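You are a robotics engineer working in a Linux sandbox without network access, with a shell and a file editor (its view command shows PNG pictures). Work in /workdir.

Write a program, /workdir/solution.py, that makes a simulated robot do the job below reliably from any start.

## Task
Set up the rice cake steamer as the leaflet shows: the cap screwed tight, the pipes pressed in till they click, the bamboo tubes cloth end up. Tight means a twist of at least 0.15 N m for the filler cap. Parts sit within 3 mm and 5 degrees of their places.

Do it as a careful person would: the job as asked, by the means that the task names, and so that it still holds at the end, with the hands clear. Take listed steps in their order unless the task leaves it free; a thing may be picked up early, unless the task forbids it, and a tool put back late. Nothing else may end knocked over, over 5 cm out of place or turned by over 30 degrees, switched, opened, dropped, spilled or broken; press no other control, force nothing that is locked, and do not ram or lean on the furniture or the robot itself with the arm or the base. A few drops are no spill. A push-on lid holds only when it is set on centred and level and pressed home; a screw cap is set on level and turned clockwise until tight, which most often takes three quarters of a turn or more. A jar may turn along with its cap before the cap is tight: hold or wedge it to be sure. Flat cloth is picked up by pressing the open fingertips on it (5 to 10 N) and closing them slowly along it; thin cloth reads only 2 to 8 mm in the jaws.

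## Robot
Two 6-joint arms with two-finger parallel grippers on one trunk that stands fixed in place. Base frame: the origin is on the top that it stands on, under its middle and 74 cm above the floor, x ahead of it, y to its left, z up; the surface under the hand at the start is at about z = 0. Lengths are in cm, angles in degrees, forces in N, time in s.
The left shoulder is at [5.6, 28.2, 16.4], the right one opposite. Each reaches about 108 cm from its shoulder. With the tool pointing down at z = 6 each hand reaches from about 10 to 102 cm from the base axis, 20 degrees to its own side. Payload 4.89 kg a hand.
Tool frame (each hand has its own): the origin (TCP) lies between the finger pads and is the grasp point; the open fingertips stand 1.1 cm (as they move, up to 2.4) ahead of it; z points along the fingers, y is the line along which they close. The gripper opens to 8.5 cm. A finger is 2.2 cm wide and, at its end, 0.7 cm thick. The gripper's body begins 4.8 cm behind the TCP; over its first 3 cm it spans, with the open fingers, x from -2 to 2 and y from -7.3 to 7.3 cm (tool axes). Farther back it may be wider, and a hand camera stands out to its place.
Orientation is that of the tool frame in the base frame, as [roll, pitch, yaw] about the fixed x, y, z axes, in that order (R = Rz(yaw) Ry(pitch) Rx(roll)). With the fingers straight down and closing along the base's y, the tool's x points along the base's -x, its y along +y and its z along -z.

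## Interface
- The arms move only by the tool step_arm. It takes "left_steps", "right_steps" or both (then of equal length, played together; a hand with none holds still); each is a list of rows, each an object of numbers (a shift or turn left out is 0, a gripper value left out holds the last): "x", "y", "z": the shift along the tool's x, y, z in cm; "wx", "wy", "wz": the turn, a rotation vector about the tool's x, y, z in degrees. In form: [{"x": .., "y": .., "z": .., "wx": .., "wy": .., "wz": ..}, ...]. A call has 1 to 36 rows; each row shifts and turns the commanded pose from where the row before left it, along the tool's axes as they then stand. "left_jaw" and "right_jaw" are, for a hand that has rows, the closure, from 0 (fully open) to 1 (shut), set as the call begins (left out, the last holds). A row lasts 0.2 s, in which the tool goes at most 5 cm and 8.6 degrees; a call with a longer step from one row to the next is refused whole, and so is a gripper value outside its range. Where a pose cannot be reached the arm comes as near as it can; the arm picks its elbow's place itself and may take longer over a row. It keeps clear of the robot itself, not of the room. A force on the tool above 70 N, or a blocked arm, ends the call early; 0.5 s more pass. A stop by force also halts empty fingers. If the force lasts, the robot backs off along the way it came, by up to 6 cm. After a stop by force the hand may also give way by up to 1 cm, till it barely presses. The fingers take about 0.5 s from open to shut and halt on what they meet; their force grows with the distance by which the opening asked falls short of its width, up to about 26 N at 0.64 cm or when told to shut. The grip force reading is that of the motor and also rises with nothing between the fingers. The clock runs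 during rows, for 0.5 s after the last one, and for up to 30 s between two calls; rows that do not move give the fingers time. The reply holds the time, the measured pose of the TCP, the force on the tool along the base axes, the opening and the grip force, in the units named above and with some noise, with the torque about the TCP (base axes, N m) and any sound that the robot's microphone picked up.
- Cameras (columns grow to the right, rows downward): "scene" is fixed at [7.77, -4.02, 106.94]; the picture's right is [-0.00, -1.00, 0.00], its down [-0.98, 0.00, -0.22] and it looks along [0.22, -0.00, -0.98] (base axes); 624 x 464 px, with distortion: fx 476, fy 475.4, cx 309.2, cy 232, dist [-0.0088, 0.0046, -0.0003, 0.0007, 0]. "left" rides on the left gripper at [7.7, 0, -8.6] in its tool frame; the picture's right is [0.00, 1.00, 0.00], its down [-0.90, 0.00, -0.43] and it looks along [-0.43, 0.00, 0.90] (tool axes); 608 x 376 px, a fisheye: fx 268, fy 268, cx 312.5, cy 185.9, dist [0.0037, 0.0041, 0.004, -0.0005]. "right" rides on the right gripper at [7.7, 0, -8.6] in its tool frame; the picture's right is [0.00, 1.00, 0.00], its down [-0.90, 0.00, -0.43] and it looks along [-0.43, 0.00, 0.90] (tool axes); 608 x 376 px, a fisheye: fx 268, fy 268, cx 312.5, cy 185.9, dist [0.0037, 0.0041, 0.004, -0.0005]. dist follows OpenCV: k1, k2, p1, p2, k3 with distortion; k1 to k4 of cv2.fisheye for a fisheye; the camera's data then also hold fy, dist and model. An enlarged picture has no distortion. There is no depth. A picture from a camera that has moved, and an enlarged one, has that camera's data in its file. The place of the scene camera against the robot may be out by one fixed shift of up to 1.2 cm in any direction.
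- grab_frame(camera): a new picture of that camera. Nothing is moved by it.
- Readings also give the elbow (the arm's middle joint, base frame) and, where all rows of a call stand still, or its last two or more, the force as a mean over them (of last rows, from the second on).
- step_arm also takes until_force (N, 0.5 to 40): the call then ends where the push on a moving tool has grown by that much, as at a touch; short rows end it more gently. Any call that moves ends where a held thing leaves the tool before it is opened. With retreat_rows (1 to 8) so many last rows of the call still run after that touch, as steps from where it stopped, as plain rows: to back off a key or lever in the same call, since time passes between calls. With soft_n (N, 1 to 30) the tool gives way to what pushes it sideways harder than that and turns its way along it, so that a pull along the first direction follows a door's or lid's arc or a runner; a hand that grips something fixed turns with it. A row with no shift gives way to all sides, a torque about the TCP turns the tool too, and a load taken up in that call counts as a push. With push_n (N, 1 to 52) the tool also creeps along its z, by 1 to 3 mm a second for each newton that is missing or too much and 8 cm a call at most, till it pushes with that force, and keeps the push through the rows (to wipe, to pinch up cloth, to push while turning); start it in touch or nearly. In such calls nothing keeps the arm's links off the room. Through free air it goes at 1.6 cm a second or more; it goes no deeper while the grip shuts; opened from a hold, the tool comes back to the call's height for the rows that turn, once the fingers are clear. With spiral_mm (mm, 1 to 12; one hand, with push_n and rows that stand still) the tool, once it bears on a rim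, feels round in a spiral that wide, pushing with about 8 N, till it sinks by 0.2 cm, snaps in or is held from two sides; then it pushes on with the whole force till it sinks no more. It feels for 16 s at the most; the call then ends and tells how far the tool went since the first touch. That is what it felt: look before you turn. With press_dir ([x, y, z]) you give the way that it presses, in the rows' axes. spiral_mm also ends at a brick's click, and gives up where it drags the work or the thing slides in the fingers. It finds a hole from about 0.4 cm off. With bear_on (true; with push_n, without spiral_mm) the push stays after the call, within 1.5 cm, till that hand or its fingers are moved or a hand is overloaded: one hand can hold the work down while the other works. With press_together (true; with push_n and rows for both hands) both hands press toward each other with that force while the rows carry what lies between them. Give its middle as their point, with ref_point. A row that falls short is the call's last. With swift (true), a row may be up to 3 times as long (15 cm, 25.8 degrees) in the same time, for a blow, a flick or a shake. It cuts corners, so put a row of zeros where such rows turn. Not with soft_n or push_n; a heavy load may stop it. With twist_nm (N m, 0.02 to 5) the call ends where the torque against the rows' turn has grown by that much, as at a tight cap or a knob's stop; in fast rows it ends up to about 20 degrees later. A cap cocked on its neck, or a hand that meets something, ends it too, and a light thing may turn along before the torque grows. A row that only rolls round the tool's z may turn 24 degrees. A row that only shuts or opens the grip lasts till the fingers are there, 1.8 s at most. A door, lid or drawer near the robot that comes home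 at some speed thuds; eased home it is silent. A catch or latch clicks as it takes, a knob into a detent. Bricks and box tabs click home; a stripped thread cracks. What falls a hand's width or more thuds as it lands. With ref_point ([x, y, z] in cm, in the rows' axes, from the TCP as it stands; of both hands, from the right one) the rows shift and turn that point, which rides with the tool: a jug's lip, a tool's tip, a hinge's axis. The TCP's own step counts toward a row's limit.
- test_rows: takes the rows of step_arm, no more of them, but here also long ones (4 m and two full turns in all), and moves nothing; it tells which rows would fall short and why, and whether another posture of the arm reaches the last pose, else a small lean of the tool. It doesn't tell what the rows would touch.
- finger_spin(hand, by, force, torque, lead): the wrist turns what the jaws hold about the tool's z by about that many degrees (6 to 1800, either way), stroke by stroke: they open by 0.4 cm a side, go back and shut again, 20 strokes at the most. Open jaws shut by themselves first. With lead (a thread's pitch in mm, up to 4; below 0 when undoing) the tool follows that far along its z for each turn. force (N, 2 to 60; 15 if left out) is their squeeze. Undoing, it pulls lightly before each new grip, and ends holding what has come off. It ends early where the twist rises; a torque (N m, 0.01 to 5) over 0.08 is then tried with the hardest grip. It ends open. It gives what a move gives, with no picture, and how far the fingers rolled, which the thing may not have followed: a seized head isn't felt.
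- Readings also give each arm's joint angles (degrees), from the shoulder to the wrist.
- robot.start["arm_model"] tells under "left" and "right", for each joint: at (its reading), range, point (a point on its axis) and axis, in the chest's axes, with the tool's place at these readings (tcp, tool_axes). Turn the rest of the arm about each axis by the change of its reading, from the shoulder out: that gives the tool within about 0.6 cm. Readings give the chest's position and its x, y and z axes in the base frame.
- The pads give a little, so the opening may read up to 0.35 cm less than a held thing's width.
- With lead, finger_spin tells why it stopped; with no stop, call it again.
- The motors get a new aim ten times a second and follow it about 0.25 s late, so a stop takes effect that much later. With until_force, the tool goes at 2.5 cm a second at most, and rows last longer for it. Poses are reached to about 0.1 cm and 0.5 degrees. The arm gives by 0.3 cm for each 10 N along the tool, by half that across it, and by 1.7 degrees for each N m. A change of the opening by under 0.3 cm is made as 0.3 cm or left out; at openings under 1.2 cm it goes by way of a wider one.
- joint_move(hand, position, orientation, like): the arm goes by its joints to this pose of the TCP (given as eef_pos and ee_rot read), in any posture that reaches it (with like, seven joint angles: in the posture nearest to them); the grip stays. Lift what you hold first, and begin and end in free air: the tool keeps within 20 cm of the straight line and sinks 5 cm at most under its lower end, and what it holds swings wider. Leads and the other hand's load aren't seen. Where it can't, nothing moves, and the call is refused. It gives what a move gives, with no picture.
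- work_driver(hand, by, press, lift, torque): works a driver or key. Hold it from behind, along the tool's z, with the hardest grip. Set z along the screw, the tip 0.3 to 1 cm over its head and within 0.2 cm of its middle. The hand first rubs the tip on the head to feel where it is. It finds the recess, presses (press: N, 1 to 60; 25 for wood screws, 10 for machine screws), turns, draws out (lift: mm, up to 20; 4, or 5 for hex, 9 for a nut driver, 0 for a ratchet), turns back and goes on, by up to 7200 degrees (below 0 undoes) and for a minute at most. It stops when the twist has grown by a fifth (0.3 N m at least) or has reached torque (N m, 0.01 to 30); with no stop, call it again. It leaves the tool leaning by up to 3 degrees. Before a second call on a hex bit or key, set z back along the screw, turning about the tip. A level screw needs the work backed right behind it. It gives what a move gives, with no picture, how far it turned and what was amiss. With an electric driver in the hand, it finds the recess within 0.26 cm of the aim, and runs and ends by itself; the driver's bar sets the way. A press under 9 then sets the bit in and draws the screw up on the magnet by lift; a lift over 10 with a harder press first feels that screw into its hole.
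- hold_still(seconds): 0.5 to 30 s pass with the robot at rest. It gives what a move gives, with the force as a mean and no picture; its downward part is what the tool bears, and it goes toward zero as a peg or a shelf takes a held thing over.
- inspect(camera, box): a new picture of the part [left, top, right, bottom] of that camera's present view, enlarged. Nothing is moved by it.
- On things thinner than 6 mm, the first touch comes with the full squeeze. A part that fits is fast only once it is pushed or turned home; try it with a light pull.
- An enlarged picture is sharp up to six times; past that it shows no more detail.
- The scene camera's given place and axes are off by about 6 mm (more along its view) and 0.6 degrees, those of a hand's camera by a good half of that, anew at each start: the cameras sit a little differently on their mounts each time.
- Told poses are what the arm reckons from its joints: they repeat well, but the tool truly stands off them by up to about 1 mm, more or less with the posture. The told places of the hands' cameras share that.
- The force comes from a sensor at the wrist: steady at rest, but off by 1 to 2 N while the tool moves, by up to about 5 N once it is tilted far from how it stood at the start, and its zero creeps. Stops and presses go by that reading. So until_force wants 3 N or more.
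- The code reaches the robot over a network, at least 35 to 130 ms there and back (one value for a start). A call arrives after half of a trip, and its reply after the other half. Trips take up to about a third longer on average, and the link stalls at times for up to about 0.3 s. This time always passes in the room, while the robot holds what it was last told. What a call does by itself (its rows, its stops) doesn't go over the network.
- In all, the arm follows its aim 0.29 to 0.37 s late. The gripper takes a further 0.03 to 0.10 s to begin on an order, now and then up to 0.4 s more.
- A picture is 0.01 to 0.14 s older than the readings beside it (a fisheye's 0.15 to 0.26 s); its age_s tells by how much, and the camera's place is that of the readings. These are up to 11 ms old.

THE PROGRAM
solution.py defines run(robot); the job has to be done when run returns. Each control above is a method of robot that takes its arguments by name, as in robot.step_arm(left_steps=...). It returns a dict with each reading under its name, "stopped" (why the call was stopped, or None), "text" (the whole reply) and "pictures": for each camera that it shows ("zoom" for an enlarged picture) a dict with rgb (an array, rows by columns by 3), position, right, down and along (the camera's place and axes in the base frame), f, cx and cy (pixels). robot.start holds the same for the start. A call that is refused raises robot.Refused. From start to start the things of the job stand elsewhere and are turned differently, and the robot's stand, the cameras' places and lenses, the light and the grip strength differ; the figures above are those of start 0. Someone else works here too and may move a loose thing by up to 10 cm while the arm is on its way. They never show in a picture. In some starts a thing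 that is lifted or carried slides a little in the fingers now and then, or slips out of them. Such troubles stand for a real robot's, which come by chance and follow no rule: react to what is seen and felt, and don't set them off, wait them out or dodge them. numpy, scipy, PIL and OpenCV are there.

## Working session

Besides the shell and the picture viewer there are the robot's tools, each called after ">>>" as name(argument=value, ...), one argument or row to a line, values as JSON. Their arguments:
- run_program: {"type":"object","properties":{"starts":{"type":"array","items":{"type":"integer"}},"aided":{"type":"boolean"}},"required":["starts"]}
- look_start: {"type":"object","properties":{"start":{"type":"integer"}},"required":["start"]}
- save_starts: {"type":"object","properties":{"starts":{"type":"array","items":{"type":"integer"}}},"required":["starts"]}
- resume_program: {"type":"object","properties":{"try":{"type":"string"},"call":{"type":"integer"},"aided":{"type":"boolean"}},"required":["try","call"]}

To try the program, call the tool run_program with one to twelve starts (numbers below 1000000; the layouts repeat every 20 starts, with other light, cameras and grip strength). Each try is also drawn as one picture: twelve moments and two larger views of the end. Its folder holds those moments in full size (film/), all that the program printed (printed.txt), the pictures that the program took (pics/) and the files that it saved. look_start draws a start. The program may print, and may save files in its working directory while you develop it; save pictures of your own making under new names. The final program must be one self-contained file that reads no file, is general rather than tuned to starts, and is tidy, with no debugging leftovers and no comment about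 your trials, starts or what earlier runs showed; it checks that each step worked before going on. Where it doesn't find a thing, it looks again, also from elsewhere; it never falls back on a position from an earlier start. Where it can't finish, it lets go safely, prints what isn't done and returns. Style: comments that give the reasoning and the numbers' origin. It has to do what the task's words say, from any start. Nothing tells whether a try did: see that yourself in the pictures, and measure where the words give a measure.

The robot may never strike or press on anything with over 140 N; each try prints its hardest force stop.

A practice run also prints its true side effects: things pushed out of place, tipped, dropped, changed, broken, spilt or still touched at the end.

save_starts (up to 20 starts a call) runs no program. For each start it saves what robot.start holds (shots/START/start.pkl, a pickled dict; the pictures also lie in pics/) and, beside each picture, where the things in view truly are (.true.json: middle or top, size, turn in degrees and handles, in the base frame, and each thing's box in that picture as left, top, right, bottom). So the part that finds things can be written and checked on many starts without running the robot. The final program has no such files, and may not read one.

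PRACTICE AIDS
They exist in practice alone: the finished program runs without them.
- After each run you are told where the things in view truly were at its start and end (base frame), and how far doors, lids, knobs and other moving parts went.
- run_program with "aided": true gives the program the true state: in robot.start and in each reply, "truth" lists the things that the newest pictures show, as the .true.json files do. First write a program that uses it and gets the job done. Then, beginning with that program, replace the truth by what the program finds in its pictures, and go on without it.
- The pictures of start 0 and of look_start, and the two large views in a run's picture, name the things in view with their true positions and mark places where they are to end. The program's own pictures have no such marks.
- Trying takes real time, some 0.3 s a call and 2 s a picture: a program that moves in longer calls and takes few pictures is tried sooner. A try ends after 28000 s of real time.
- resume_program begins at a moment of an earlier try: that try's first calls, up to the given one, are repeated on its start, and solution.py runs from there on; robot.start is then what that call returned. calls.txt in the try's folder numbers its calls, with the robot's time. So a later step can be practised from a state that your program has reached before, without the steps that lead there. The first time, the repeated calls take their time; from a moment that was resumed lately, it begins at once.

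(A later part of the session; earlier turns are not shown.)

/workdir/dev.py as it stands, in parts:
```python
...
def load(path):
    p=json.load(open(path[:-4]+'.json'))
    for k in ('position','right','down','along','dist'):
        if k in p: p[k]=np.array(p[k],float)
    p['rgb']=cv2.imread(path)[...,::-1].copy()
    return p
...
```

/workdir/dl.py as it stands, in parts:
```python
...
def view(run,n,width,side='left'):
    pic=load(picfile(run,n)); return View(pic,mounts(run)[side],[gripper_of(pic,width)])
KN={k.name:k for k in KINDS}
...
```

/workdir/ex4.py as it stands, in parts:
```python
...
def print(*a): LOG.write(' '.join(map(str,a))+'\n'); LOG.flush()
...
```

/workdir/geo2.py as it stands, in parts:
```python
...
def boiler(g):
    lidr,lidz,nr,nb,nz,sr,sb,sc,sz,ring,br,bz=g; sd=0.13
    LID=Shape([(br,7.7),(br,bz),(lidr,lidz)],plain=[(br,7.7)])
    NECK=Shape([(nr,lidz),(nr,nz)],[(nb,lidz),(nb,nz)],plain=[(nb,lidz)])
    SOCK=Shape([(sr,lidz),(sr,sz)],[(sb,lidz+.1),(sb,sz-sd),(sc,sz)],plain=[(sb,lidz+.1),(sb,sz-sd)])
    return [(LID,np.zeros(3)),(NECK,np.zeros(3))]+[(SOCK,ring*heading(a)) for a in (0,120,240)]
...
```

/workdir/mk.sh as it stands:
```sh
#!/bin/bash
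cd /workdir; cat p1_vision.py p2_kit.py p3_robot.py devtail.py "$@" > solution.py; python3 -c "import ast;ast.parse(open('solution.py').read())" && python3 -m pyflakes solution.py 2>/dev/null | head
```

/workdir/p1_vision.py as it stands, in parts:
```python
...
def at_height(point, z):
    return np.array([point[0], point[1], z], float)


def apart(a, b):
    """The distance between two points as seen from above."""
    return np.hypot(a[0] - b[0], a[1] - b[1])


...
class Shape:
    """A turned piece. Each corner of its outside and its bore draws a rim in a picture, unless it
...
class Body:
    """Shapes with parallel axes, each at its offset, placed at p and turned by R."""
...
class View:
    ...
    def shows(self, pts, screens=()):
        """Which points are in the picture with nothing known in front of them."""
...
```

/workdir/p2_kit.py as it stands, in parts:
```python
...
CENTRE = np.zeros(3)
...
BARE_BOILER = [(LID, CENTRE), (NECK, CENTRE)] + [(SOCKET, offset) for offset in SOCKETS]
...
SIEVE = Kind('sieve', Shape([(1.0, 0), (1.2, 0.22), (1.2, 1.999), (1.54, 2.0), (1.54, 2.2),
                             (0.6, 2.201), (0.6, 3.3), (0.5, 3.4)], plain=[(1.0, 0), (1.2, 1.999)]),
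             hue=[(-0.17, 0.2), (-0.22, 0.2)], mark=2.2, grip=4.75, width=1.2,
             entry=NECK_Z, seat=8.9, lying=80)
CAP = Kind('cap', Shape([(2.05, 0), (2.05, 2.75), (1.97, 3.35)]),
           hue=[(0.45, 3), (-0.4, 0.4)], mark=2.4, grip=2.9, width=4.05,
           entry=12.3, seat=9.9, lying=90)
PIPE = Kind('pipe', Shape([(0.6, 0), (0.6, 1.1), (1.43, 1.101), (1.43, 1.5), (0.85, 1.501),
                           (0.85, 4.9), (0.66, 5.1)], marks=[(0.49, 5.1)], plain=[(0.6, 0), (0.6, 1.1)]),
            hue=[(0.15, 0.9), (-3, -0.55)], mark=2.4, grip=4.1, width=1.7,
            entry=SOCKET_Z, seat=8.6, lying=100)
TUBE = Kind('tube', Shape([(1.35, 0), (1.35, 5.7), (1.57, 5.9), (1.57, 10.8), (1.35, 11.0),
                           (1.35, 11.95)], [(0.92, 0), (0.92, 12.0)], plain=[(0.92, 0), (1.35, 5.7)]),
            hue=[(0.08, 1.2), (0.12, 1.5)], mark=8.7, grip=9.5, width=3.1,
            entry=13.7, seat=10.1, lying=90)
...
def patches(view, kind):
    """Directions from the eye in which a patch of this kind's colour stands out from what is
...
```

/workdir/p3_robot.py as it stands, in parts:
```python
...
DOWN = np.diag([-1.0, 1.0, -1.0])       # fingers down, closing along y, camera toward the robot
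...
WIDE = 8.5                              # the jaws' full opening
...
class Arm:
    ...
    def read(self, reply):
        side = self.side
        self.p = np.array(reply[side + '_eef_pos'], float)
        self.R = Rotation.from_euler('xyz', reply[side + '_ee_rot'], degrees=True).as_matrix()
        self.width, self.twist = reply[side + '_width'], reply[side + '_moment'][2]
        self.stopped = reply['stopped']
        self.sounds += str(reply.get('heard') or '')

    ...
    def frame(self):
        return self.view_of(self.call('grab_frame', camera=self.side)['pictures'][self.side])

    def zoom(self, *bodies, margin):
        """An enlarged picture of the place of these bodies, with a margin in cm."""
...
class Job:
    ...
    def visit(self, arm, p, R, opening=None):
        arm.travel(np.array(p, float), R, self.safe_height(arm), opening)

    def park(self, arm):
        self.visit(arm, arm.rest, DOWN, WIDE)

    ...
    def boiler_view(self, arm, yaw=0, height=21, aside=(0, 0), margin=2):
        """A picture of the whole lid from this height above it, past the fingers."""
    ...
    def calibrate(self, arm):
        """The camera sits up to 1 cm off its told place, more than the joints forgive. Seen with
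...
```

```bash
cd /workdir && cat p3_robot.py | tail -n +331; cat devtail.py
```

```text
    def grip(self, arm, kind, part, yaws):
        """Takes hold of a part from above. It is looked at from over it and again between the
        open fingers, as it may be moved at any time till they shut."""
        opening = 2 * kind.shape.radius + 1.8
        R = max((swing(UP, part.R[:, 2]) @ down(yaw) for yaw in yaws),
                key=lambda R: self.room(part.point(kind.grip), R, opening, part))
        over = kind.shape.height + FINGERTIPS + 1.5
        self.visit(arm, part.point(over), R, opening)
        part = self.check_again(arm, kind, part)
        arm.go((part.point(over), R), pace=1.0)
        arm.descend(part.point(kind.grip), R)
        part = self.check_again(arm, kind, part)
        if np.linalg.norm(arm.p - part.point(kind.grip)) > 0.12:
            arm.descend(part.point(kind.grip), R)
        arm.shut_on(kind, part)
        self.origin = arm.p, arm.R

    def pick(self, arm, kind):
        self.grip(arm, kind, self.find(arm, kind), (0, 20, -20, 40, -40, 60, -60, 80, -80))
        arm.go((arm.p + 2.5 * UP, arm.R), pace=0.8)     # gently out of its collar or off its peg

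    # -- putting on

    def look_at_held(self, arm):
        """Finds how the part lies in the fingers now. Between flat pads it can only slide in
        their plane and turn about the line along which they close."""
        kind, part = arm.kind, arm.held()
        view = arm.zoom(part, part.moved(-1.5 * UP), margin=0.8)
        view.screens.append(self.boiler)
        pinch = min(kind.grip, kind.shape.height - 0.5)
        slides = 0.07 * np.array([(x, 0, z) for x in range(-7, 8) for z in range(-20, 50)]) @ arm.R.T
        found = fit([view], part, (0.04, 0.06, 0.15, 0.3, 0.7, 0), arm.R, pinch)[0]
        for turns, doubtful in (((0, -2, 2, -4, 4), 0.65), (np.r_[-30:-5:3, 6:31:3], 0.42)):
            if found.score < doubtful:
                tipped = [part.moved(R=turn(a * arm.R[:, 1])) for a in turns]
                tipped = [b.moved(part.point(pinch) - b.point(pinch)) for b in tipped]
                rough = search(view, tipped, slides, 0.05)
                other = fit([view], rough, (0.08, 0.06, 0.15, 0.3, 1.5, 0), arm.R, pinch)[0]
                if other.evidence > found.evidence + 0.12 * abs(found.evidence):
                    found = other
        if found.score < LIKELY:
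            raise Trouble(f'the {kind.name} cannot be made out in the fingers')
        arm.take(kind, found)
        view.screens[-1] = found
        return view

    def compare(self, arm):
        """How far the held part's foot is from its seat. Both come from the same camera at the
        same moment, so what errors the camera and the arm have left drop out."""
        close = self.look_at_held(arm)
        view = arm.zoom(self.boiler, margin=0.8)
        view.screens.append(arm.held())
        rough = search(view, [self.boiler], grid(0.7, 0.1), 0.08)
        boiler = fit([view, close], rough, (0.2, 0.2, 0.08, 0.2, 0.2, 0.7), pivot=LID_Z)[0]
        if boiler.score < LIKELY:
            raise Trouble('the boiler is not where it was')
        return arm.held().p - self.seated(boiler).p

    def line_up(self, arm, yaw):
        """Brings the held part upright to just over its joint, looking again as it nears."""
        kind, seat = arm.kind, self.seated().p

        def over(gap):
            return arm.pose_for(seat + (kind.entry - kind.seat + gap) * UP, yaw)

        self.visit(arm, *over(4))
        for look in range(5):
            miss = self.compare(arm)
            seat = arm.held().p - miss
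            if look and apart(miss, CENTRE) < 0.3 and arm.held().tilt() < 2:
                return arm.go_exactly(*over(0.45))
            arm.descend(*over(1.6))
        raise Trouble(f'the {kind.name} would not line up')

    def lower(self, arm, within):
        """Lowers the part till its foot is within so much of the seat. If a rim holds it up,
        the hand feels round for the way in."""
        home = arm.p + (arm.kind.seat - arm.held().p[2]) * UP
        arm.feel(home, arm.R, 4)
        arm.sink(6, home[2] - 0.6)
        miss = self.compare(arm)
        if miss[2] > within and apart(miss, CENTRE) < 0.5:
            arm.press(8, spiral_mm=2.5)
            miss = self.compare(arm)
        if miss[2] > within or apart(miss, CENTRE) > 0.7 or arm.held().tilt() > 5:
            raise Trouble(f'the {arm.kind.name} did not go in')

    @staticmethod
    def regrip(arm, part, yaw):
        """Takes a new hold of a part that stands in its joint."""
        kind = arm.kind
        arm.let_go()
        arm.go((at_height(arm.p, max(arm.p[2], part.p[2] + kind.grip + 0.2)), down(yaw)))
        arm.go_exactly(part.point(kind.grip), down(yaw))
        arm.shut_on(kind, part)

    @staticmethod
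    def click_home(arm):
        """Push fits take up to 30 N. Without a click, a light pull tells whether it holds."""
        for force in (22, 34):
            if 'snap' not in arm.sounds:
                arm.press(force, [{}] * 6)
        if 'snap' not in arm.sounds and not arm.held_back():
            raise Trouble('the pipe did not click home')

    def screw_tight(self, arm):
        """Turns the cap in strokes till the twist rises, then by small steps to twice the twist
        asked for. Pressing with 12 N keeps the boiler from turning along up to 0.45 N m; a much
        harder push would drive the cap up between the pads."""
        rising = False
        for _ in range(9):
            start, twists = arm.held().p, []
            if not rising:
                arm.press(10, [{'wz': 8.0}] * 25, twist_nm=0.1)
                rising = bool(arm.stopped)
            while rising and len(twists) < 13 and sum(t > 0.28 for t in twists) < 2:
                arm.press(12, [{'wz': 1.5}] * 2 + [{}] * 3)
                twists.append(arm.twist)
            if sum(t > 0.21 for t in twists) >= 2:
                return
            rising = sum(t > 0.1 for t in twists[-3:]) >= 2
            # An offset of the hand runs round in a stroke, so the axis is the mean of both ends;
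            # the thread's pitch of 3 mm has drawn the cap down.
            foot = at_height((start + arm.held().p) / 2, max(CAP.seat, start[2] - 0.17))
            self.regrip(arm, CAP.body(foot), CAP_YAW)
        raise Trouble('the cap does not come tight')

    def examine(self, arm):
        """The part at the joint, if there is one, and whether it sits right. A view that finds
        fault is checked from other sides."""
        found = []
        for yaw in (0, -50, 50):
            self.survey(arm, yaw)
            seated = self.seated()
            view = arm.zoom(seated, margin=2)
            view.screens.append(self.boiler)
            heights = np.arange(0, self.kind.entry - self.kind.seat + 0.3, 0.2)
            rough = search(view, [seated.moved(z * UP) for z in heights], grid(0.5, 0.1), 0.08)
            part = fit([view], rough, (0.2, 0.2, 0.2, 2, 2, 0))[0]
            if part.score > SURE:
                if np.linalg.norm(part.p - seated.p) < 0.3 and part.tilt() < 4.5:
                    return part, True
                found.append(part)
        return best(found) if found else None, False

    def put_on(self, arm, yaw):
        """Brings the held part into its joint, fastens it and takes the hand away."""
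        kind = self.kind
        if not self.at_joint:
            arm.sounds, self.fastened = '', False
            self.line_up(arm, yaw)
            self.at_joint = True
        # The cap starts its thread 0.7 cm above its seat; a pipe rests on its catch.
        self.lower(arm, {CAP: 1.0, PIPE: 0.6}.get(kind, 0.22))
        if kind in (CAP, PIPE) and arm.grasp.p[2] > kind.grip + 0.7:
            self.regrip(arm, kind.body(arm.held().p), yaw)          # it has slid to the fingertips
        if kind is CAP:
            self.screw_tight(arm)
        if kind is PIPE:
            self.click_home(arm)
        self.fastened = True
        arm.let_go()
        arm.go((at_height(arm.p, kind.seat + kind.shape.height + FINGERTIPS + 1), arm.R), pace=1.0)

    def install(self, arm, kind, offset):
        """Works on one joint, from wherever an earlier try has left it, till it sits right."""
        self.kind, self.offset = kind, offset
        # The fingers close along the ring of sockets, where they meet neither cap nor neighbours.
        yaw = wrap(bearing(self.boiler.R @ offset), 180) if offset.any() else CAP_YAW * (kind is CAP)
        if arm.kind:
            self.survey(arm)
        for _ in range(3):
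            if self.origin and not arm.kind:
                part, right = self.examine(arm)
                if right and (self.fastened or kind in (SIEVE, TUBE)):
                    self.fitted.append((kind.shape, at_height(offset, kind.seat)))
                    self.origin, self.at_joint, self.fastened = None, False, False
                    return self.note_boiler(self.boiler)
                if part:
                    self.grip(arm, kind, part, [yaw])
                self.at_joint = bool(part) and (right or arm.held_back())
            if not arm.kind:
                self.pick(arm, kind)
            self.put_on(arm, yaw)
        raise Trouble(f'the {kind.name} does not sit right')

    # -- the whole

    def back_off(self, arm):
        """Straight up. A part that is fast in its joint is let go, or the boiler would come too."""
        if arm.kind and self.at_joint:
            self.at_joint = arm.held_back()
            if self.at_joint:
                arm.let_go()
        if not arm.kind:
            arm.jaws(max(arm.width + 1, 3))
        arm.go((at_height(arm.p, max(arm.p[2], self.safe_height(arm))), arm.R), pace=1.0)

    def attempt(self, action, arm, *details):
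        """Tries a step till it works."""
        for tried in range(TRIES):
            try:
                if tried:
                    self.back_off(arm)
                return action(arm, *details)
            except Trouble as trouble:
                if tried == TRIES - 1:
                    raise
                print(f'{trouble}; trying again')

    def withdraw(self, arm):
        """Sets down what the hand holds where it was picked up, and takes the hand clear."""
        self.back_off(arm)
        if arm.kind:
            p, R = self.origin
            self.visit(arm, p + 4 * UP, R)
            arm.feel(p, R, 4)
            arm.let_go()
        self.park(arm)


def run(robot):
    job = Job(robot)
    left, right = job.left, job.right
    # The leaflet's order. Each arm fetches the parts from the tray on its own side.
    steps = [(left, SIEVE, CENTRE), (left, CAP, CENTRE)]
    steps += [(left, PIPE, socket) for socket in SOCKETS]
    steps += [(right, TUBE, SOCKETS[i]) for i in (1, 0, 2)]
    arm = right
    try:
        for arm in (left, right):
            job.attempt(job.park, arm)
        job.attempt(job.calibrate, right)
        job.attempt(job.park, right)
        arm = left
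        job.attempt(job.calibrate, left)
        while steps:
            if steps[0][0] is not arm:
                job.attempt(job.park, arm)
            arm = steps[0][0]
            job.attempt(job.install, *steps[0])
            steps.pop(0)
        print('The steamer is set up.')
    except Trouble as trouble:
        print(f'Stopping: {trouble}. Not fitted:', ', '.join(kind.name for _, kind, _ in steps))
    try:
        job.attempt(job.withdraw, arm)
    except Trouble as trouble:
        print(f'The hand could not be taken clear: {trouble}')


# ---- development only
import functools, traceback, json, sys
_REC = []
np.set_printoptions(precision=2, suppress=True, linewidth=250)
_LOG = open('log.txt', 'w'); _T = {'truth': [], 'n': 0, 't': 0}
_NM = {'sieve': 'filler sieve', 'cap': 'filler cap', 'pipe': 'steam pipe', 'tube': 'bamboo tube'}
def _log(*a): _LOG.write(f"[{_T['n']}] " + ' '.join(map(str, a)) + '\n'); _LOG.flush()
def _tr(body):
    if not _T['truth']: return ''
    if len(body.pieces) > 1:
        t = [t for t in _T['truth'] if t['name'] == 'tin boiler']
        return f"err {body.p - at_height(t[0]['centre'], 0)} yawerr {wrap(bearing(body.R[:, 0]) - t[0]['yaw'] - 90, 120):.1f} tyaw {t[0]['yaw']}" if t else 'no truth'
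    k = [k for k in KINDS if k.shape is body.pieces[0][0]][0]; c = body.point(k.shape.height / 2)
    t = sorted([t for t in _T['truth'] if t['name'] == _NM[k.name]], key=lambda t: np.linalg.norm(c - t['centre']))
    return f"{k.name} err {c - t[0]['centre']} ttilt {t[0]['tilt']} tfoot {t[0]['foot_top_z'][0]} tyaw {t[0]['yaw']}" if t else k.name + ' no truth'
def _b(b): return f"p {b.p} tilt {b.tilt():.1f} sc {b.score:.2f} ev {b.evidence:.0f} {_tr(b)}"
class _Robot:
    def __init__(s, r): s.r = r; s.start = r.start; s.Refused = r.Refused; _T['truth'] = r.start.get('truth')
    def __getattr__(s, name):
        f = getattr(s.r, name)
        def g(**k):
            out = f(**k); _T['n'] += 1
            if out.get('truth'): _T['truth'] = out['truth']
            if name == 'step_arm':
                side = 'left' if 'left_steps' in k else 'right'
                extra = [l[:70] for l in out['text'].split('\n') if not l.startswith(('left', 'right', 'chest', 't:', 'The picture', 'truth'))]
                o = {a: b for a, b in k.items() if 'steps' not in a and a != 'press_dir'}
                _log('   step', side[0], len(k[side + '_steps']), o, out[side + '_eef_pos'], out[side + '_ee_rot'], 'F', out[side + '_ft_force'], 'Mz', out[side + '_moment'][2], 'w', out[side + '_width'], out[side + '_grasp_force'], extra or '')
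            return out
        return g
def _wrapm(cls, name, fmt):
    f = getattr(cls, name) if cls else globals()[name]
    @functools.wraps(f)
    def g(*a, **k):
        try: out = f(*a, **k)
        except Trouble as t: _log('TROUBLE in', name, t); raise
        _log(name, fmt(out, *a)); return out
    if cls: setattr(cls, name, g)
    else: globals()[name] = g
_fit = fit
def fit(views, body, *a, **k):
    out = _fit(views, body, *a, **k); _T['last'] = out[0]
    if len(body.pieces) == 1:
        v = views[0]; g = v.screens[0]; kd = [q.name for q in KINDS if q.shape is body.pieces[0][0]][0]
        _REC.append(dict(n=v.n, kind=kd, caller=sys._getframe(1).f_code.co_name, mount=v.mount.tolist(), gp=g.p.tolist(), gR=g.R.tolist(), gw=g.width, p=out[0].p.tolist(), R=out[0].R.tolist(), score=float(out[0].score),
                         truth=[t for t in _T['truth'] or [] if t['name'] in (_NM[kd], 'tin boiler')]))
    _log('  fit', len(views), sys._getframe(1).f_code.co_name, f'from sc {body.score:.2f}', _b(out[0])); return out
_vo = Arm.view_of
def _view_of(self, pic):
    v = _vo(self, pic); v.n = _T['n']; v.mount = self.mount.copy(); return v
Arm.view_of = _view_of
_wrapm(Job, 'calibrate', lambda o, j, arm: arm.mount)
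_wrapm(Job, 'find', lambda o, *a: _b(o))
_wrapm(Job, 'pick', lambda o, j, arm, *a: f'{arm.kind.name} grasp {arm.grasp.p} {arm.grasp.R[:, 2]}')
_wrapm(Job, 'look_at_held', lambda o, j, arm, *a: f'{arm.kind.name} grasp {arm.grasp.p} axis {np.degrees(arm.grasp.R[:2, 2])} {_b(o.screens[-1])}')
_wrapm(Job, 'compare', lambda o, j, arm, *a: f'{arm.kind.name} {o}')
_wrapm(Job, 'examine', lambda o, j, arm: f'{j.kind.name} right {o[1]} {_b(o[0]) if o[0] else None}')
_wrapm(Job, 'survey', lambda o, j, *a: _b(_T['last']))
_wrapm(Job, 'back_off', lambda o, j, *a: j.at_joint)
_wrapm(Job, 'install', lambda o, j, arm, k, *a: k.name + ' OK')
_run = run
def run(robot):
    try: _run(_Robot(robot))
    except Exception: _log(traceback.format_exc()); raise
    finally: json.dump(_REC, open('rec.json', 'w'))
```

```bash
cd /workdir && cat ex7.py dl.py t_fall.py; ls runs | tail -20; ls shots | head -30; ls shots/0; cat mont.py | head -20
```

```text
def _run(robot):
    import random
    job = Job(robot); L, R = job.left, job.right
    rng = random.Random(int(robot.start['pictures']['scene']['rgb'].sum()))
    for a in (L, R): job.park(a)
    job.calibrate(R); job.park(R); job.calibrate(L)
    out = []
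    for arm, kind in ((L, SIEVE), (L, CAP), (L, PIPE), (L, PIPE), (R, TUBE), (R, TUBE)):
        if arm is R: job.park(L)
        try:
            job.pick(arm, kind)
            f = rng.uniform(0.0, 1.15); h = job.safe_height(arm)
            goal = job.boiler.p + (0 if kind in (SIEVE, CAP) else rng.choice(SOCKETS))
            p = arm.p + min(f, 1) * (goal - arm.p)
            arm.go((at_height(arm.p, h), arm.R))
            mid = arm.p + 0.85 * (at_height(p, h) - arm.p)
            arm.go((mid, arm.R))
            k = arm.kind; arm.kind = None
            arm.step(arm.rows_through([(at_height(p + 3 * (p - mid) / max(1, np.linalg.norm(p - mid)), h), arm.R)], 3), k.width + 0.5)
            robot.hold_still(seconds=4)
            _log('DROP', kind.name, round(f, 2), p)
        except Trouble as t: job.back_off(arm)
    job.park(R)
    for arm in (L, R):
        for lo in arm.lookouts:
            job.visit(arm, lo, DOWN, WIDE); v = arm.frame()
            out.append(dict(n=v.n, side=arm.side, truth=_T['truth']))
        job.park(arm)
    robot.grab_frame(camera='scene'); out.append(dict(n=_T['n'], side='scene', truth=_T['truth']))
    json.dump(out, open('drops.json', 'w'))
for f in ('p1_vision.py','p2_kit.py','dv.py'): exec(open(f).read())
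import re
def mounts(run):
    L=[np.array(re.search(r'\[([^\]]*)\]\s*$',l).group(1).split(),float) for l in open(f'runs/{run}/log.txt') if re.match(r'\[\d+\] calibrate',l)]
    return dict(right=L[0],left=L[-1])
def picfile(run,n):
    calls=[int(l.split()[0]) for l in open(f'runs/{run}/calls.txt') if l.split()[-1] in('inspect','grab_frame')]
    files=sorted([p for p in glob.glob(f'runs/{run}/pics/*.png') if not p.split('/')[-1].startswith('000_')],key=lambda p:int(p.split('/')[-1].split('_')[0]))
    return files[calls.index(n)]
def view(run,n,width,side='left'):
    pic=load(picfile(run,n)); return View(pic,mounts(run)[side],[gripper_of(pic,width)])
KN={k.name:k for k in KINDS}
def recs(run): 
    R=json.load(open(f'runs/{run}/rec.json'))
    for r in R: r['run']=run
    return R
def rview(r):
    return View(load(picfile(r['run'],r['n'])),np.array(r['mount']),[Gripper(np.array(r['gp']),np.array(r['gR']),r['gw'])])
def rbody(r):
    b=KN[r['kind']].body(r['p'],r['R']); b.score=r['score']; return b
exec(open('dl.py').read())
import time,sys
from multiprocessing import Pool
NM={'sieve':'filler sieve','cap':'filler cap','pipe':'steam pipe','tube':'bamboo tube'}
def one(a):
    s,k,i=a; k=KN[k]; run=f'019_start{s}'; D=json.load(open(f'runs/{run}/drops.json')); d=D[i]
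    T={tuple(t['centre']):t for e in D for t in e['truth']}.values(); B=[t for t in T if t['name']=='tin boiler'][0]
    T=[t for t in T if t['name']==NM[k.name] and t['centre'][2]<8]
    v=view(run,d['n'],8.5,d['side']); v.screens.append(Body(BARE_BOILER,at_height(B['centre'],0))); t0=time.time()
    G=[g for g in guesses(v,k,k.fallen()) if apart(g.p,B['centre'])>9]
    o=[]
    for t in T:
        m=[(j,g) for j,g in enumerate(G) if apart(g.point(k.shape.height/2),t['centre'])<1.5]
        o.append(f"t{t['tilt']}@{t['centre'][0]:.0f},{t['centre'][1]:.0f}:"+(f'#{m[0][0]} {m[0][1].score:.2f} t{m[0][1].tilt():.0f}' if m else '-'))
    F=[g for g in G if all(apart(g.point(k.shape.height/2),t['centre'])>=1.5 for t in T)][:1]
    return f'{s} {k.name} L{i} '+' | '.join(o)+' F '+' '.join(f'{g.score:.2f}@{g.p[0]:.0f},{g.p[1]:.0f}' for g in F)+f' {time.time()-t0:.0f}s'
if __name__=='__main__':
    jobs=[(s,k,i) for k in ('sieve','cap','pipe','tube') for s in (1,2,3,4,9,18) for i in ((5,) if k=='tube' else (0,))]
    for l in Pool(6).map(one,jobs): print(l)
017_start42
017_start45
018_start52
018_start53
018_start54
018_start55
018_start56
018_start57
018_start58
018_start59
018_start60
018_start61
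018_start63
018_start64
019_start1
019_start18
019_start2
019_start3
019_start4
019_start9
0
1
10
11
12
13
14
15
16
17
18
19
2
3
4
5
6
7
8
9
pics
start.pkl
import sys,cv2,numpy as np
def mont(files,out,cols=3,scale=1.0,label=True):
    ims=[cv2.imread(f) if isinstance(f,str) else f for f in files]
    h=max(i.shape[0] for i in ims); w=max(i.shape[1] for i in ims)
    o=[]
    for f,i in zip(files,ims):
        c=np.zeros((h,w,3),np.uint8); c[:i.shape[0],:i.shape[1]]=i
        if label and isinstance(f,str): cv2.putText(c,f.split('/')[-1][:-4],(5,18),0,0.55,(0,0,255),2)
        o.append(c)
    while len(o)%cols: o.append(np.zeros((h,w,3),np.uint8))
    m=np.vstack([np.hstack(o[k:k+cols]) for k in range(0,len(o),cols)])
    if scale!=1: m=cv2.resize(m,None,fx=scale,fy=scale,interpolation=cv2.INTER_AREA if scale<1 else cv2.INTER_CUBIC)
    cv2.imwrite(out,m)
if __name__=='__main__':
    mont(sys.argv[4:],sys.argv[1],int(sys.argv[2]),float(sys.argv[3]))
```

```bash
cd /workdir && ls runs/019_start1/pics | tail -3; python3 mont.py view/m.png 3 1.0 $(for s in 1 2 3 4 9 18; do ls runs/019_start$s/pics/*scene.png | tail -1; done)
```

```text
183_right.png
185_scene.json
185_scene.png
```

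View /workdir/view/m.png

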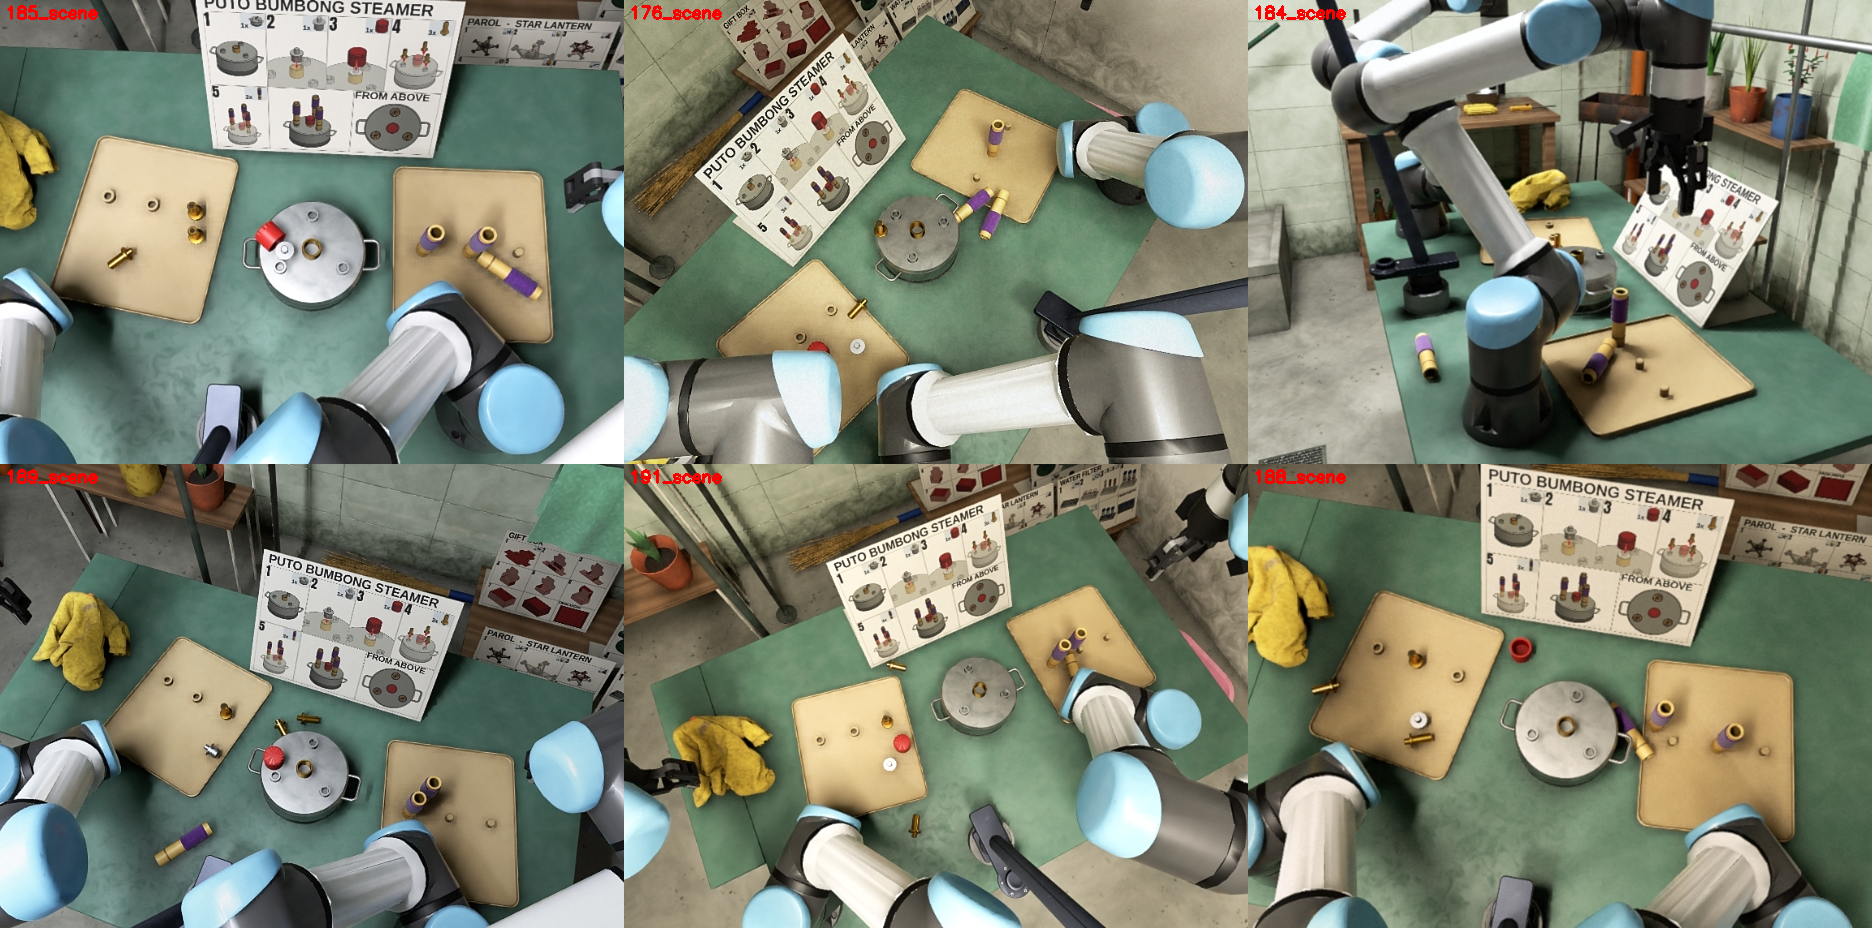

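```bash
cd /workdir && cat > t_patch.py <<'E'
exec(open('dl.py').read())
NM={'sieve':'filler sieve','cap':'filler cap','pipe':'steam pipe','tube':'bamboo tube'}
for k in ('sieve','cap','pipe','tube'):
  K=KN[k]
  for s in (1,2,3,4,9,18):
    run=f'019_start{s}'; D=json.load(open(f'runs/{run}/drops.json'))
    T={tuple(t['centre']):t for e in D for t in e['truth']}.values(); B=[t for t in T if t['name']=='tin boiler'][0]
    T=[t for t in T if t['name']==NM[k] and t['centre'][2]<8]
    res={i:[] for i in range(len(T))}; N=[]
    for i in (range(5,10) if k=='tube' else range(5)):
        d=D[i]; v=view(run,d['n'],8.5,d['side']); boiler=Body(BARE_BOILER,at_height(B['centre'],0)); v.screens.append(boiler)
        P=patches(v,K)+v.eye
        P=P[v.shows(P)&(P[:,0]<boiler.p[0]+17)]; N.append(len(P))
        for j,t in enumerate(T):
            m=[q for q,p in enumerate(P) if apart(p,t['centre'])<(5 if k=='tube' else 3)]
            res[j].append(m[0] if m else '-')
    print(k,s,N,[(t['tilt'],[round(c) for c in t['centre'][:2]],res[j]) for j,t in enumerate(T)])
E
python3 t_patch.py
```

```text
sieve 1 [65, 43, 70, 59, 61] []
sieve 2 [50, 39, 59, 62, 46] [(0, [33, 28], [1, 1, 3, 2, 2])]
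sieve 3 [58, 43, 61, 55, 58] [(80, [25, 32], [4, 2, 8, 1, 9])]
sieve 4 [57, 40, 60, 56, 59] [(80, [29, 13], [4, 2, 6, 6, 3])]
sieve 9 [58, 33, 48, 46, 40] [(0, [26, 13], [1, 1, 3, 4, 1])]
sieve 18 [52, 41, 59, 43, 40] [(0, [32, 24], [1, 0, 1, 1, 2])]
cap 1 [0, 0, 0, 0, 0] []
cap 2 [1, 1, 1, 1, 1] [(0, [38, 34], [0, 0, 0, 0, 0])]
cap 3 [2, 1, 1, 2, 2] [(17, [32, 11], [0, 0, 0, 0, 0])]
cap 4 [0, 0, 0, 0, 0] []
cap 9 [4, 1, 3, 6, 4] [(0, [29, 9], [0, 0, 0, 0, 0])]
cap 18 [2, 3, 1, 2, 3] [(180, [49, 8], [0, 0, 0, 0, 0])]
pipe 1 [13, 12, 17, 13, 13] [(0, [33, 9], [4, 1, 2, 7, 2]), (100, [28, 22], [7, 3, 7, 9, 6]), (0, [38, 9], [3, 0, 1, 6, 0])]
pipe 2 [3, 4, 3, 5, 3] [(0, [45, 42], [0, 0, 0, 0, 0]), (103, [38, 22], [2, 2, 1, 2, 1])]
pipe 3 [16, 10, 20, 14, 12] [(100, [29, 14], [9, 6, 3, 8, 8]), (100, [13, -21], [11, '-', 9, '-', 4]), (0, [36, 14], [2, 2, 1, 5, 1])]
pipe 4 [13, 9, 14, 11, 13] [(100, [43, -5], [6, 6, 4, 6, 6]), (100, [39, 0], [11, 4, 11, 5, 12]), (0, [38, 13], [0, 2, 1, 7, 0])]
pipe 9 [18, 12, 26, 15, 20] [(100, [48, 2], [12, 3, 15, '-', 14]), (100, [10, 14], ['-', '-', 17, '-', 7]), (0, [36, 10], [6, 2, 3, 7, 1])]
pipe 18 [22, 20, 23, 20, 17] [(90, [35, 43], [7, 5, 3, 4, 6]), (0, [43, 28], [2, 1, 2, 3, 2]), (100, [28, 24], [4, 2, 9, 5, 3])]
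tube 1 [3, 3, 3, 2, 3] [(0, [33, -32], [2, 2, 1, '-', 2]), (0, [33, -41], [1, 1, 2, 1, 1]), (90, [29, -47], [0, 0, 0, 0, 0])]
tube 2 [3, 3, 3, 2, 3] [(97, [26, -14], [0, 1, 0, 1, 0]), (0, [36, -29], [2, 2, 2, '-', 2]), (82, [32, -12], [1, 0, 1, 0, 1])]
tube 3 [4, 2, 4, 3, 3] [(0, [32, -30], [3, 1, 3, '-', 2]), (90, [26, -35], [0, 0, 1, 0, 0]), (90, [-4, -22], ['-', '-', '-', '-', '-'])]
tube 4 [6, 2, 6, 2, 4] [(0, [30, -32], [3, 1, 4, '-', 3]), (90, [8, 10], [2, '-', 2, '-', 0]), (0, [34, -34], [3, 0, 3, '-', 2])]
tube 9 [4, 3, 3, 2, 3] [(0, [32, -35], [2, 1, 1, '-', 2]), (0, [32, -40], [1, 1, 2, 1, 1]), (90, [25, -39], [0, 0, 0, 0, 0])]
tube 18 [4, 3, 4, 3, 3] [(96, [36, -15], [0, 0, 0, 0, 2]), (0, [37, -32], [2, 1, 1, '-', 1]), (0, [39, -20], [1, 2, '-', 1, 0])]
```

```bash
cd /workdir && for s in 1 2 3 4 9 18; do tail -1 runs/019_start$s/calls.txt; grep -a "calibrate" runs/019_start$s/log.txt | grep -v fit; done; cat dv.py
```

```text
153 283.2 s grab_frame
[12] calibrate [-0.16  0.07  0.19  0.08 -0.15 -0.11]
[23] calibrate [-0.25  0.18 -0.17 -0.21 -0.36  0.02]
145 276.2 s grab_frame
[12] calibrate [ 0.01 -0.09  0.4   0.07  0.11 -0.37]
[23] calibrate [-0.12  0.42 -0.13 -0.33 -0.13  0.02]
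151 284.4 s grab_frame
[12] calibrate [-0.36  0.19 -0.87 -0.1   0.29  0.12]
[23] calibrate [-0.16  0.16  0.67  0.27 -0.28 -0.01]
155 309.8 s grab_frame
[12] calibrate [ 0.04  0.13 -0.8  -0.09  0.19 -0.28]
[23] calibrate [-0.34  0.08 -0.19 -0.06 -0.23 -0.26]
157 287.2 s grab_frame
[12] calibrate [-0.18  0.06  0.09 -0.38  0.15  0.18]
[23] calibrate [ 0.16 -0.24 -0.46  0.22 -0.17  0.2 ]
155 276.9 s grab_frame
[12] calibrate [ 0.13 -0.6  -0.06 -0.03 -0.17 -0.24]
[23] calibrate [-0.12  0.09  0.57  0.01 -0.15  0.16]
import pickle,json,glob
from dev import load
from mont import mont
def draw(v,body,im=None,col=(0,255,0),k=1,every=1):
    im=cv2.resize(v.rgb[...,::-1],None,fx=k,fy=k,interpolation=cv2.INTER_CUBIC) if im is None else im
    P,T=v.outline(body)
    for u in (v.project(P[::every])+0.5)*k-0.5: cv2.circle(im,(int(u[0]*8),int(u[1]*8)),7,col,-1,cv2.LINE_AA,3)
    return im
def crop(v,body,im,k=1,pad=15,size=400):
    P,T=body.edges(v.eye); uv=v.project(P)*k; c=(uv.min(0)+uv.max(0))/2; h=(uv.max(0)-uv.min(0)).max()/2+pad
    M=np.array([[size/2/h,0,size/2-c[0]*size/2/h],[0,size/2/h,size/2-c[1]*size/2/h]])
    return cv2.warpAffine(im,M,(size,size),flags=cv2.INTER_AREA)
def show(v,body,size=400,gain=1.0):
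    P,T=body.edges(v.eye); uv=v.project(P); c=(uv.min(0)+uv.max(0))/2; h=(uv.max(0)-uv.min(0)).max()/2*1.12; s=size/2/h
    M=np.array([[s,0,size/2-c[0]*s],[0,s,size/2-c[1]*s]]); im=cv2.warpAffine(np.ascontiguousarray(v.rgb[...,::-1]),M,(size,size),flags=cv2.INTER_CUBIC)
    im=(255*(im/255.)**(1/gain)).astype(np.uint8)
    P,T=v.outline(body)
    if len(P):
      for u in v.project(P)*s+M[:,2]: cv2.circle(im,(int(u[0]*8),int(u[1]*8)),7,(0,255,0),-1,cv2.LINE_AA,3)
    cv2.putText(im,f'{body.score:.2f}',(5,18),0,0.6,(255,255,0),2)
    return im
def gripper_of(pic,width):
    A=np.array([pic['right'],pic['down'],pic['along']]); C=np.array([[0,1,0],[-0.9026,0,-0.4305],[-0.4305,0,0.9026]])
    R=A.T@C; return Gripper(pic['position']-R@[7.7,0,-8.6],R,width)
np.set_printoptions(precision=3,suppress=True,linewidth=200)
```

```bash
cd /workdir && cat > ex8.py <<'E'
import pickle
def _fresh(robot):
    st = robot.hold_still(seconds=0.5); st['pictures'] = {s: robot.grab_frame(camera=s)['pictures'][s] for s in ('left', 'right')}
    robot.start = st
def _run(robot):
    _fresh(robot)
    job = Job(robot); L, R = job.left, job.right
    job.calibrate(R); job.park(R); job.calibrate(L)
    out = []
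    def keep(v, **k): out.append(dict(rgb=v.rgb, f=v.f, centre=v.centre, fisheye=v.fisheye, eye=v.eye, axes=v.axes, g=(v.screens[0].p, v.screens[0].R, v.screens[0].width), boiler=(job.boiler.p, job.boiler.R), **k))
    truth = {}
    for yaw in (0, -50, 50):
        keep(job.boiler_view(L, yaw), what='lid', yaw=yaw)
    for arm, kinds in ((L, (SIEVE, CAP, PIPE)), (R, (TUBE,))):
        for li in (0, 2):
            job.visit(arm, arm.lookouts[li], DOWN, WIDE); v = arm.frame(); v.screens.append(job.boiler)
            for t in _T['truth']: truth[tuple(t['centre'])] = t
            for kind in kinds:
                P = patches(v, kind) + v.eye
                P = P[v.shows(P) & (P[:, 0] < job.boiler.p[0] + 17)]
                for j, p in enumerate(P[:10 if kind in (SIEVE, PIPE) else 4]):
                    m = max(kind.mark, kind.shape.height - kind.mark) + 2.5
                    keep(arm.zoom(Body([(Shape([(0.1, 0)]), CENTRE)], p), margin=m), what='patch', kind=kind.name, j=j, li=li, p=p)
        job.park(arm)
    pickle.dump((out, list(truth.values())), open('zooms.pkl', 'wb'))
E
./mk.sh ex8.py
```

```text
(no output)
```

>>> resume_program(
  try="019_start3",
  call=151,
  aided=true,
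)

```text
start 3: the program ran to its end; ended at 360 s after 90 calls; force stops 0; side effects: none; picture: runs/020_start3/film.png
truly, at the start (base frame, cm): tin boiler middle [32.5, -8.0, 5.5], turned -86.0 degrees; bamboo tube middle [32.5, -29.8, 6.4], turned -88.0 degrees; bamboo tube middle [32.8, -38.3, 6.4], turned -88.0 degrees; bamboo tube middle [33.1, -46.8, 6.4], turned -88.0 degrees; filler sieve middle [26.6, 20.3, 2.1], turned -103.0 degrees; steam pipe middle [40.4, 30.9, 3.1], turned -103.0 degrees; steam pipe middle [38.4, 22.6, 3.1], turned -103.0 degrees; steam pipe middle [36.5, 14.4, 3.1], turned -103.0 degrees; filler cap middle [28.9, 30.0, 2.1], turned -103.0 degrees; steamer leaflet middle [60.7, -9.5, 13.3], turned -90.0 degrees; yellow t-shirt middle [46.0, 53.3, 2.6], its own corners (two of the hem, then the upper outer ends) [[42.5, 55.0, 0.2], [41.1, 53.1, 0.2], [45.9, 44.6, 0.1], [37.3, 63.0, 0.1]], the middle of its top edge [47.0, 58.6, 0.2], 24% lying open
truly, at the end (base frame, cm): tin boiler middle [32.5, -8.0, 5.5], turned -86.0 degrees; bamboo tube middle [32.4, -29.8, 6.4], turned -76.0 degrees; bamboo tube middle [25.8, -35.4, 1.9], turned -45.0 degrees; bamboo tube middle [-3.9, -21.9, 1.5], turned -2.0 degrees; filler sieve middle [25.4, 32.3, 1.9], turned 45.0 degrees; steam pipe middle [29.4, 13.5, 1.6], turned 151.0 degrees; steam pipe middle [13.2, -21.3, 1.2], turned 80.0 degrees; steam pipe middle [36.5, 14.4, 3.1], turned -103.0 degrees; filler cap middle [32.0, 10.9, 2.6], turned -85.0 degrees; beige peg tray middle [32.8, -38.3, 1.1], turned -88.0 degrees; yellow t-shirt middle [46.0, 53.3, 2.6], its own corners (two of the hem, then the upper outer ends) [[42.5, 55.0, 0.2], [41.1,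 53.1, 0.2], [45.9, 44.6, 0.1], [37.3, 63.0, 0.1]], the middle of its top edge [47.0, 58.6, 0.2], 24% lying open; beige parts tray middle [34.5, 23.5, 0.8], turned -103.0 degrees
```

>>> resume_program(
  try="019_start1",
  call=153,
  aided=true,
)

```text
start 1: the program ran to its end; ended at 358 s after 87 calls; force stops 0; side effects: none; picture: runs/021_start1/film.png
truly, at the start (base frame, cm): tin boiler middle [29.7, -12.4, 5.5], turned -88.0 degrees; bamboo tube middle [32.8, -32.5, 6.4], turned -90.0 degrees; bamboo tube middle [32.9, -41.0, 6.4], turned -90.0 degrees; bamboo tube middle [32.9, -49.5, 6.4], turned -90.0 degrees; filler sieve middle [27.3, 14.5, 2.1], turned -98.0 degrees; steam pipe middle [40.2, 26.2, 3.1], turned -98.0 degrees; steam pipe middle [38.9, 17.8, 3.1], turned -98.0 degrees; steam pipe middle [37.7, 9.4, 3.1], turned -98.0 degrees; filler cap middle [28.8, 24.3, 2.1], turned -98.0 degrees; steamer leaflet middle [60.6, -13.4, 13.3], turned -90.0 degrees; beige parts tray middle [35.0, 18.4, 0.8], turned -98.0 degrees; yellow t-shirt middle [46.0, 48.3, 2.6], its own corners (two of the hem, then the upper outer ends) [[42.5, 50.0, 0.2], [41.1, 48.1, 0.2], [45.9, 39.6, 0.1], [37.3, 58.0, 0.1]], the middle of its top edge [47.0, 53.6, 0.2], 24% lying open; beige peg tray middle [32.9, -41.0, 1.1], turned -90.0 degrees
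truly, at the end (base frame, cm): tin boiler middle [29.7, -12.4, 5.5], turned -88.0 degrees; bamboo tube middle [32.8, -32.5, 6.4], turned -90.0 degrees; bamboo tube middle [32.9, -40.9, 6.4], turned -80.0 degrees; bamboo tube middle [28.7, -47.4, 1.9], turned -34.0 degrees; filler sieve middle [29.1, -8.0, 10.2], turned -104.0 degrees; steam pipe middle [33.1, 8.8, 3.0], turned -106.0 degrees; steam pipe middle [28.4, 22.0, 1.6], turned -150.0 degrees; steam pipe middle [37.7, 9.3, 3.1], turned -99.0 degrees; filler cap middle [31.5, -5.4, 10.6], turned -42.0 degrees; beige peg tray middle [32.9, -41.0, 1.1], turned -90.0 degrees; yellow t-shirt middle [46.0, 48.3, 2.6], its own corners (two of the hem, then the upper outer ends) [[42.5, 50.0, 0.2], [41.1, 48.1, 0.2], [45.9, 39.6, 0.1], [37.3, 58.0, 0.1]], the middle of its top edge [47.0, 53.6, 0.2], 24% lying open
```

>>> resume_program(
  try="019_start4",
  call=155,
  aided=true,
)

```text
start 4: the program ran to its end; ended at 393 s after 88 calls; force stops 0; side effects: none; picture: runs/022_start4/film.png
truly, at the start (base frame, cm): tin boiler middle [28.9, -8.9, 5.5], turned -88.0 degrees; bamboo tube middle [29.7, -31.9, 6.4], turned -79.0 degrees; bamboo tube middle [31.3, -40.2, 6.4], turned -79.0 degrees; bamboo tube middle [32.8, -48.6, 6.4], turned -79.0 degrees; filler sieve middle [28.1, 18.8, 2.1], turned -102.0 degrees; steam pipe middle [41.7, 29.7, 3.1], turned -102.0 degrees; steam pipe middle [39.9, 21.4, 3.1], turned -102.0 degrees; steam pipe middle [38.2, 13.1, 3.1], turned -102.0 degrees; filler cap middle [30.2, 28.6, 2.1], turned -102.0 degrees; steamer leaflet middle [60.6, -8.4, 13.3], turned -90.0 degrees; beige peg tray middle [31.3, -40.2, 1.1], turned -79.0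 degrees; yellow t-shirt middle [46.0, 53.3, 2.6], its own corners (two of the hem, then the upper outer ends) [[42.5, 55.0, 0.2], [41.1, 53.1, 0.2], [45.9, 44.6, 0.1], [37.3, 63.0, 0.1]], the middle of its top edge [47.0, 58.6, 0.2], 24% lying open; beige parts tray middle [36.0, 22.2, 0.8], turned -102.0 degrees
truly, at the end (base frame, cm): tin boiler middle [28.9, -8.9, 5.5], turned -88.0 degrees; bamboo tube middle [29.7, -31.9, 6.4], turned -79.0 degrees; bamboo tube middle [8.5, 9.9, 1.5], turned 53.0 degrees; bamboo tube middle [33.6, -33.9, 6.4], turned -64.0 degrees; filler sieve middle [28.8, 12.7, 1.9], turned -98.0 degrees; steam pipe middle [43.0, -5.0, 1.2], turned -9.0 degrees; steam pipe middle [38.7, -0.4, 1.2], turned -43.0 degrees; steam pipe middle [38.2, 13.1, 3.1], turned -102.0 degrees; filler cap middle [29.0, -2.4, 10.2], turned -102.0 degrees; beige peg tray middle [31.3, -40.2, 1.1], turned -79.0 degrees; yellow t-shirt middle [46.0, 53.3, 2.6], its own corners (two of the hem, then the upper outer ends) [[42.5, 55.0, 0.2], [41.1, 53.1, 0.2], [45.9, 44.6, 0.1], [37.3, 63.0, 0.1]], the middle of its top edge [47.0, 58.6, 0.2], 24% lying open; beige parts tray middle [36.0, 22.2, 0.8], turned -102.0 degrees
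```

>>> resume_program(
  try="019_start2",
  call=145,
  aided=true,
)

```text
start 2: the program ran to its end; ended at 350 s after 74 calls; force stops 0; side effects: none; picture: runs/023_start2/film.png
truly, at the start (base frame, cm): tin boiler middle [36.2, 1.9, 5.5], turned -93.0 degrees; bamboo tube middle [35.2, -20.3, 6.4], turned -84.0 degrees; bamboo tube middle [36.1, -28.7, 6.4], turned -84.0 degrees; bamboo tube middle [37.1, -37.2, 6.4], turned -84.0 degrees; filler sieve middle [32.2, 30.4, 2.1], turned -100.0 degrees; steam pipe middle [45.4, 41.8, 3.1], turned -100.0 degrees; steam pipe middle [43.9, 33.5, 3.1], turned -100.0 degrees; steam pipe middle [42.5, 25.1, 3.1], turned -100.0 degrees; filler cap middle [33.9, 40.3, 2.1], turned -100.0 degrees; steamer leaflet middle [65.6, 1.6, 13.3], turned -90.0 degrees; yellow t-shirt middle [51.0, 63.3, 2.6], its own corners (two of the hem, then the upper outer ends) [[47.5, 65.0, 0.2], [46.1, 63.1, 0.2], [50.9, 54.6, 0.1], [42.3, 73.0, 0.1]], the middle of its top edge [52.0, 68.6, 0.2], 24% lying open; beige parts tray middle [40.0, 34.2, 0.8], turned -100.0 degrees; beige peg tray middle [36.1, -28.7, 1.1], turned -84.0 degrees
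truly, at the end (base frame, cm): tin boiler middle [36.2, 1.9, 5.5], turned -93.0 degrees; bamboo tube middle [26.2, -14.1, 2.2], turned 17.0 degrees; bamboo tube middle [36.1, -28.7, 6.4], turned -84.0 degrees; bamboo tube middle [31.8, -12.5, 2.2], turned -19.0 degrees; filler sieve middle [32.6, 27.9, 2.1], turned -102.0 degrees; steam pipe middle [45.4, 41.8, 3.1], turned -100.0 degrees; steam pipe middle [42.4, 6.6, 11.1], turned -101.0 degrees; steam pipe middle [37.9, 21.5, 1.7], turned 122.0 degrees; filler cap middle [38.5, 33.5, 2.1], turned -103.0 degrees; beige parts tray middle [40.0, 34.1, 0.8], turned -100.0 degrees; beige peg tray middle [36.1, -28.7, 1.1], turned -84.0 degrees; yellow t-shirt middle [51.0, 63.3, 2.6], its own corners (two of the hem, then the upper outer ends) [[47.5, 65.0, 0.2], [46.1, 63.1, 0.2], [50.9, 54.6, 0.1], [42.3, 73.0, 0.1]], the middle of its top edge [52.0, 68.6, 0.2], 24% lying open
```

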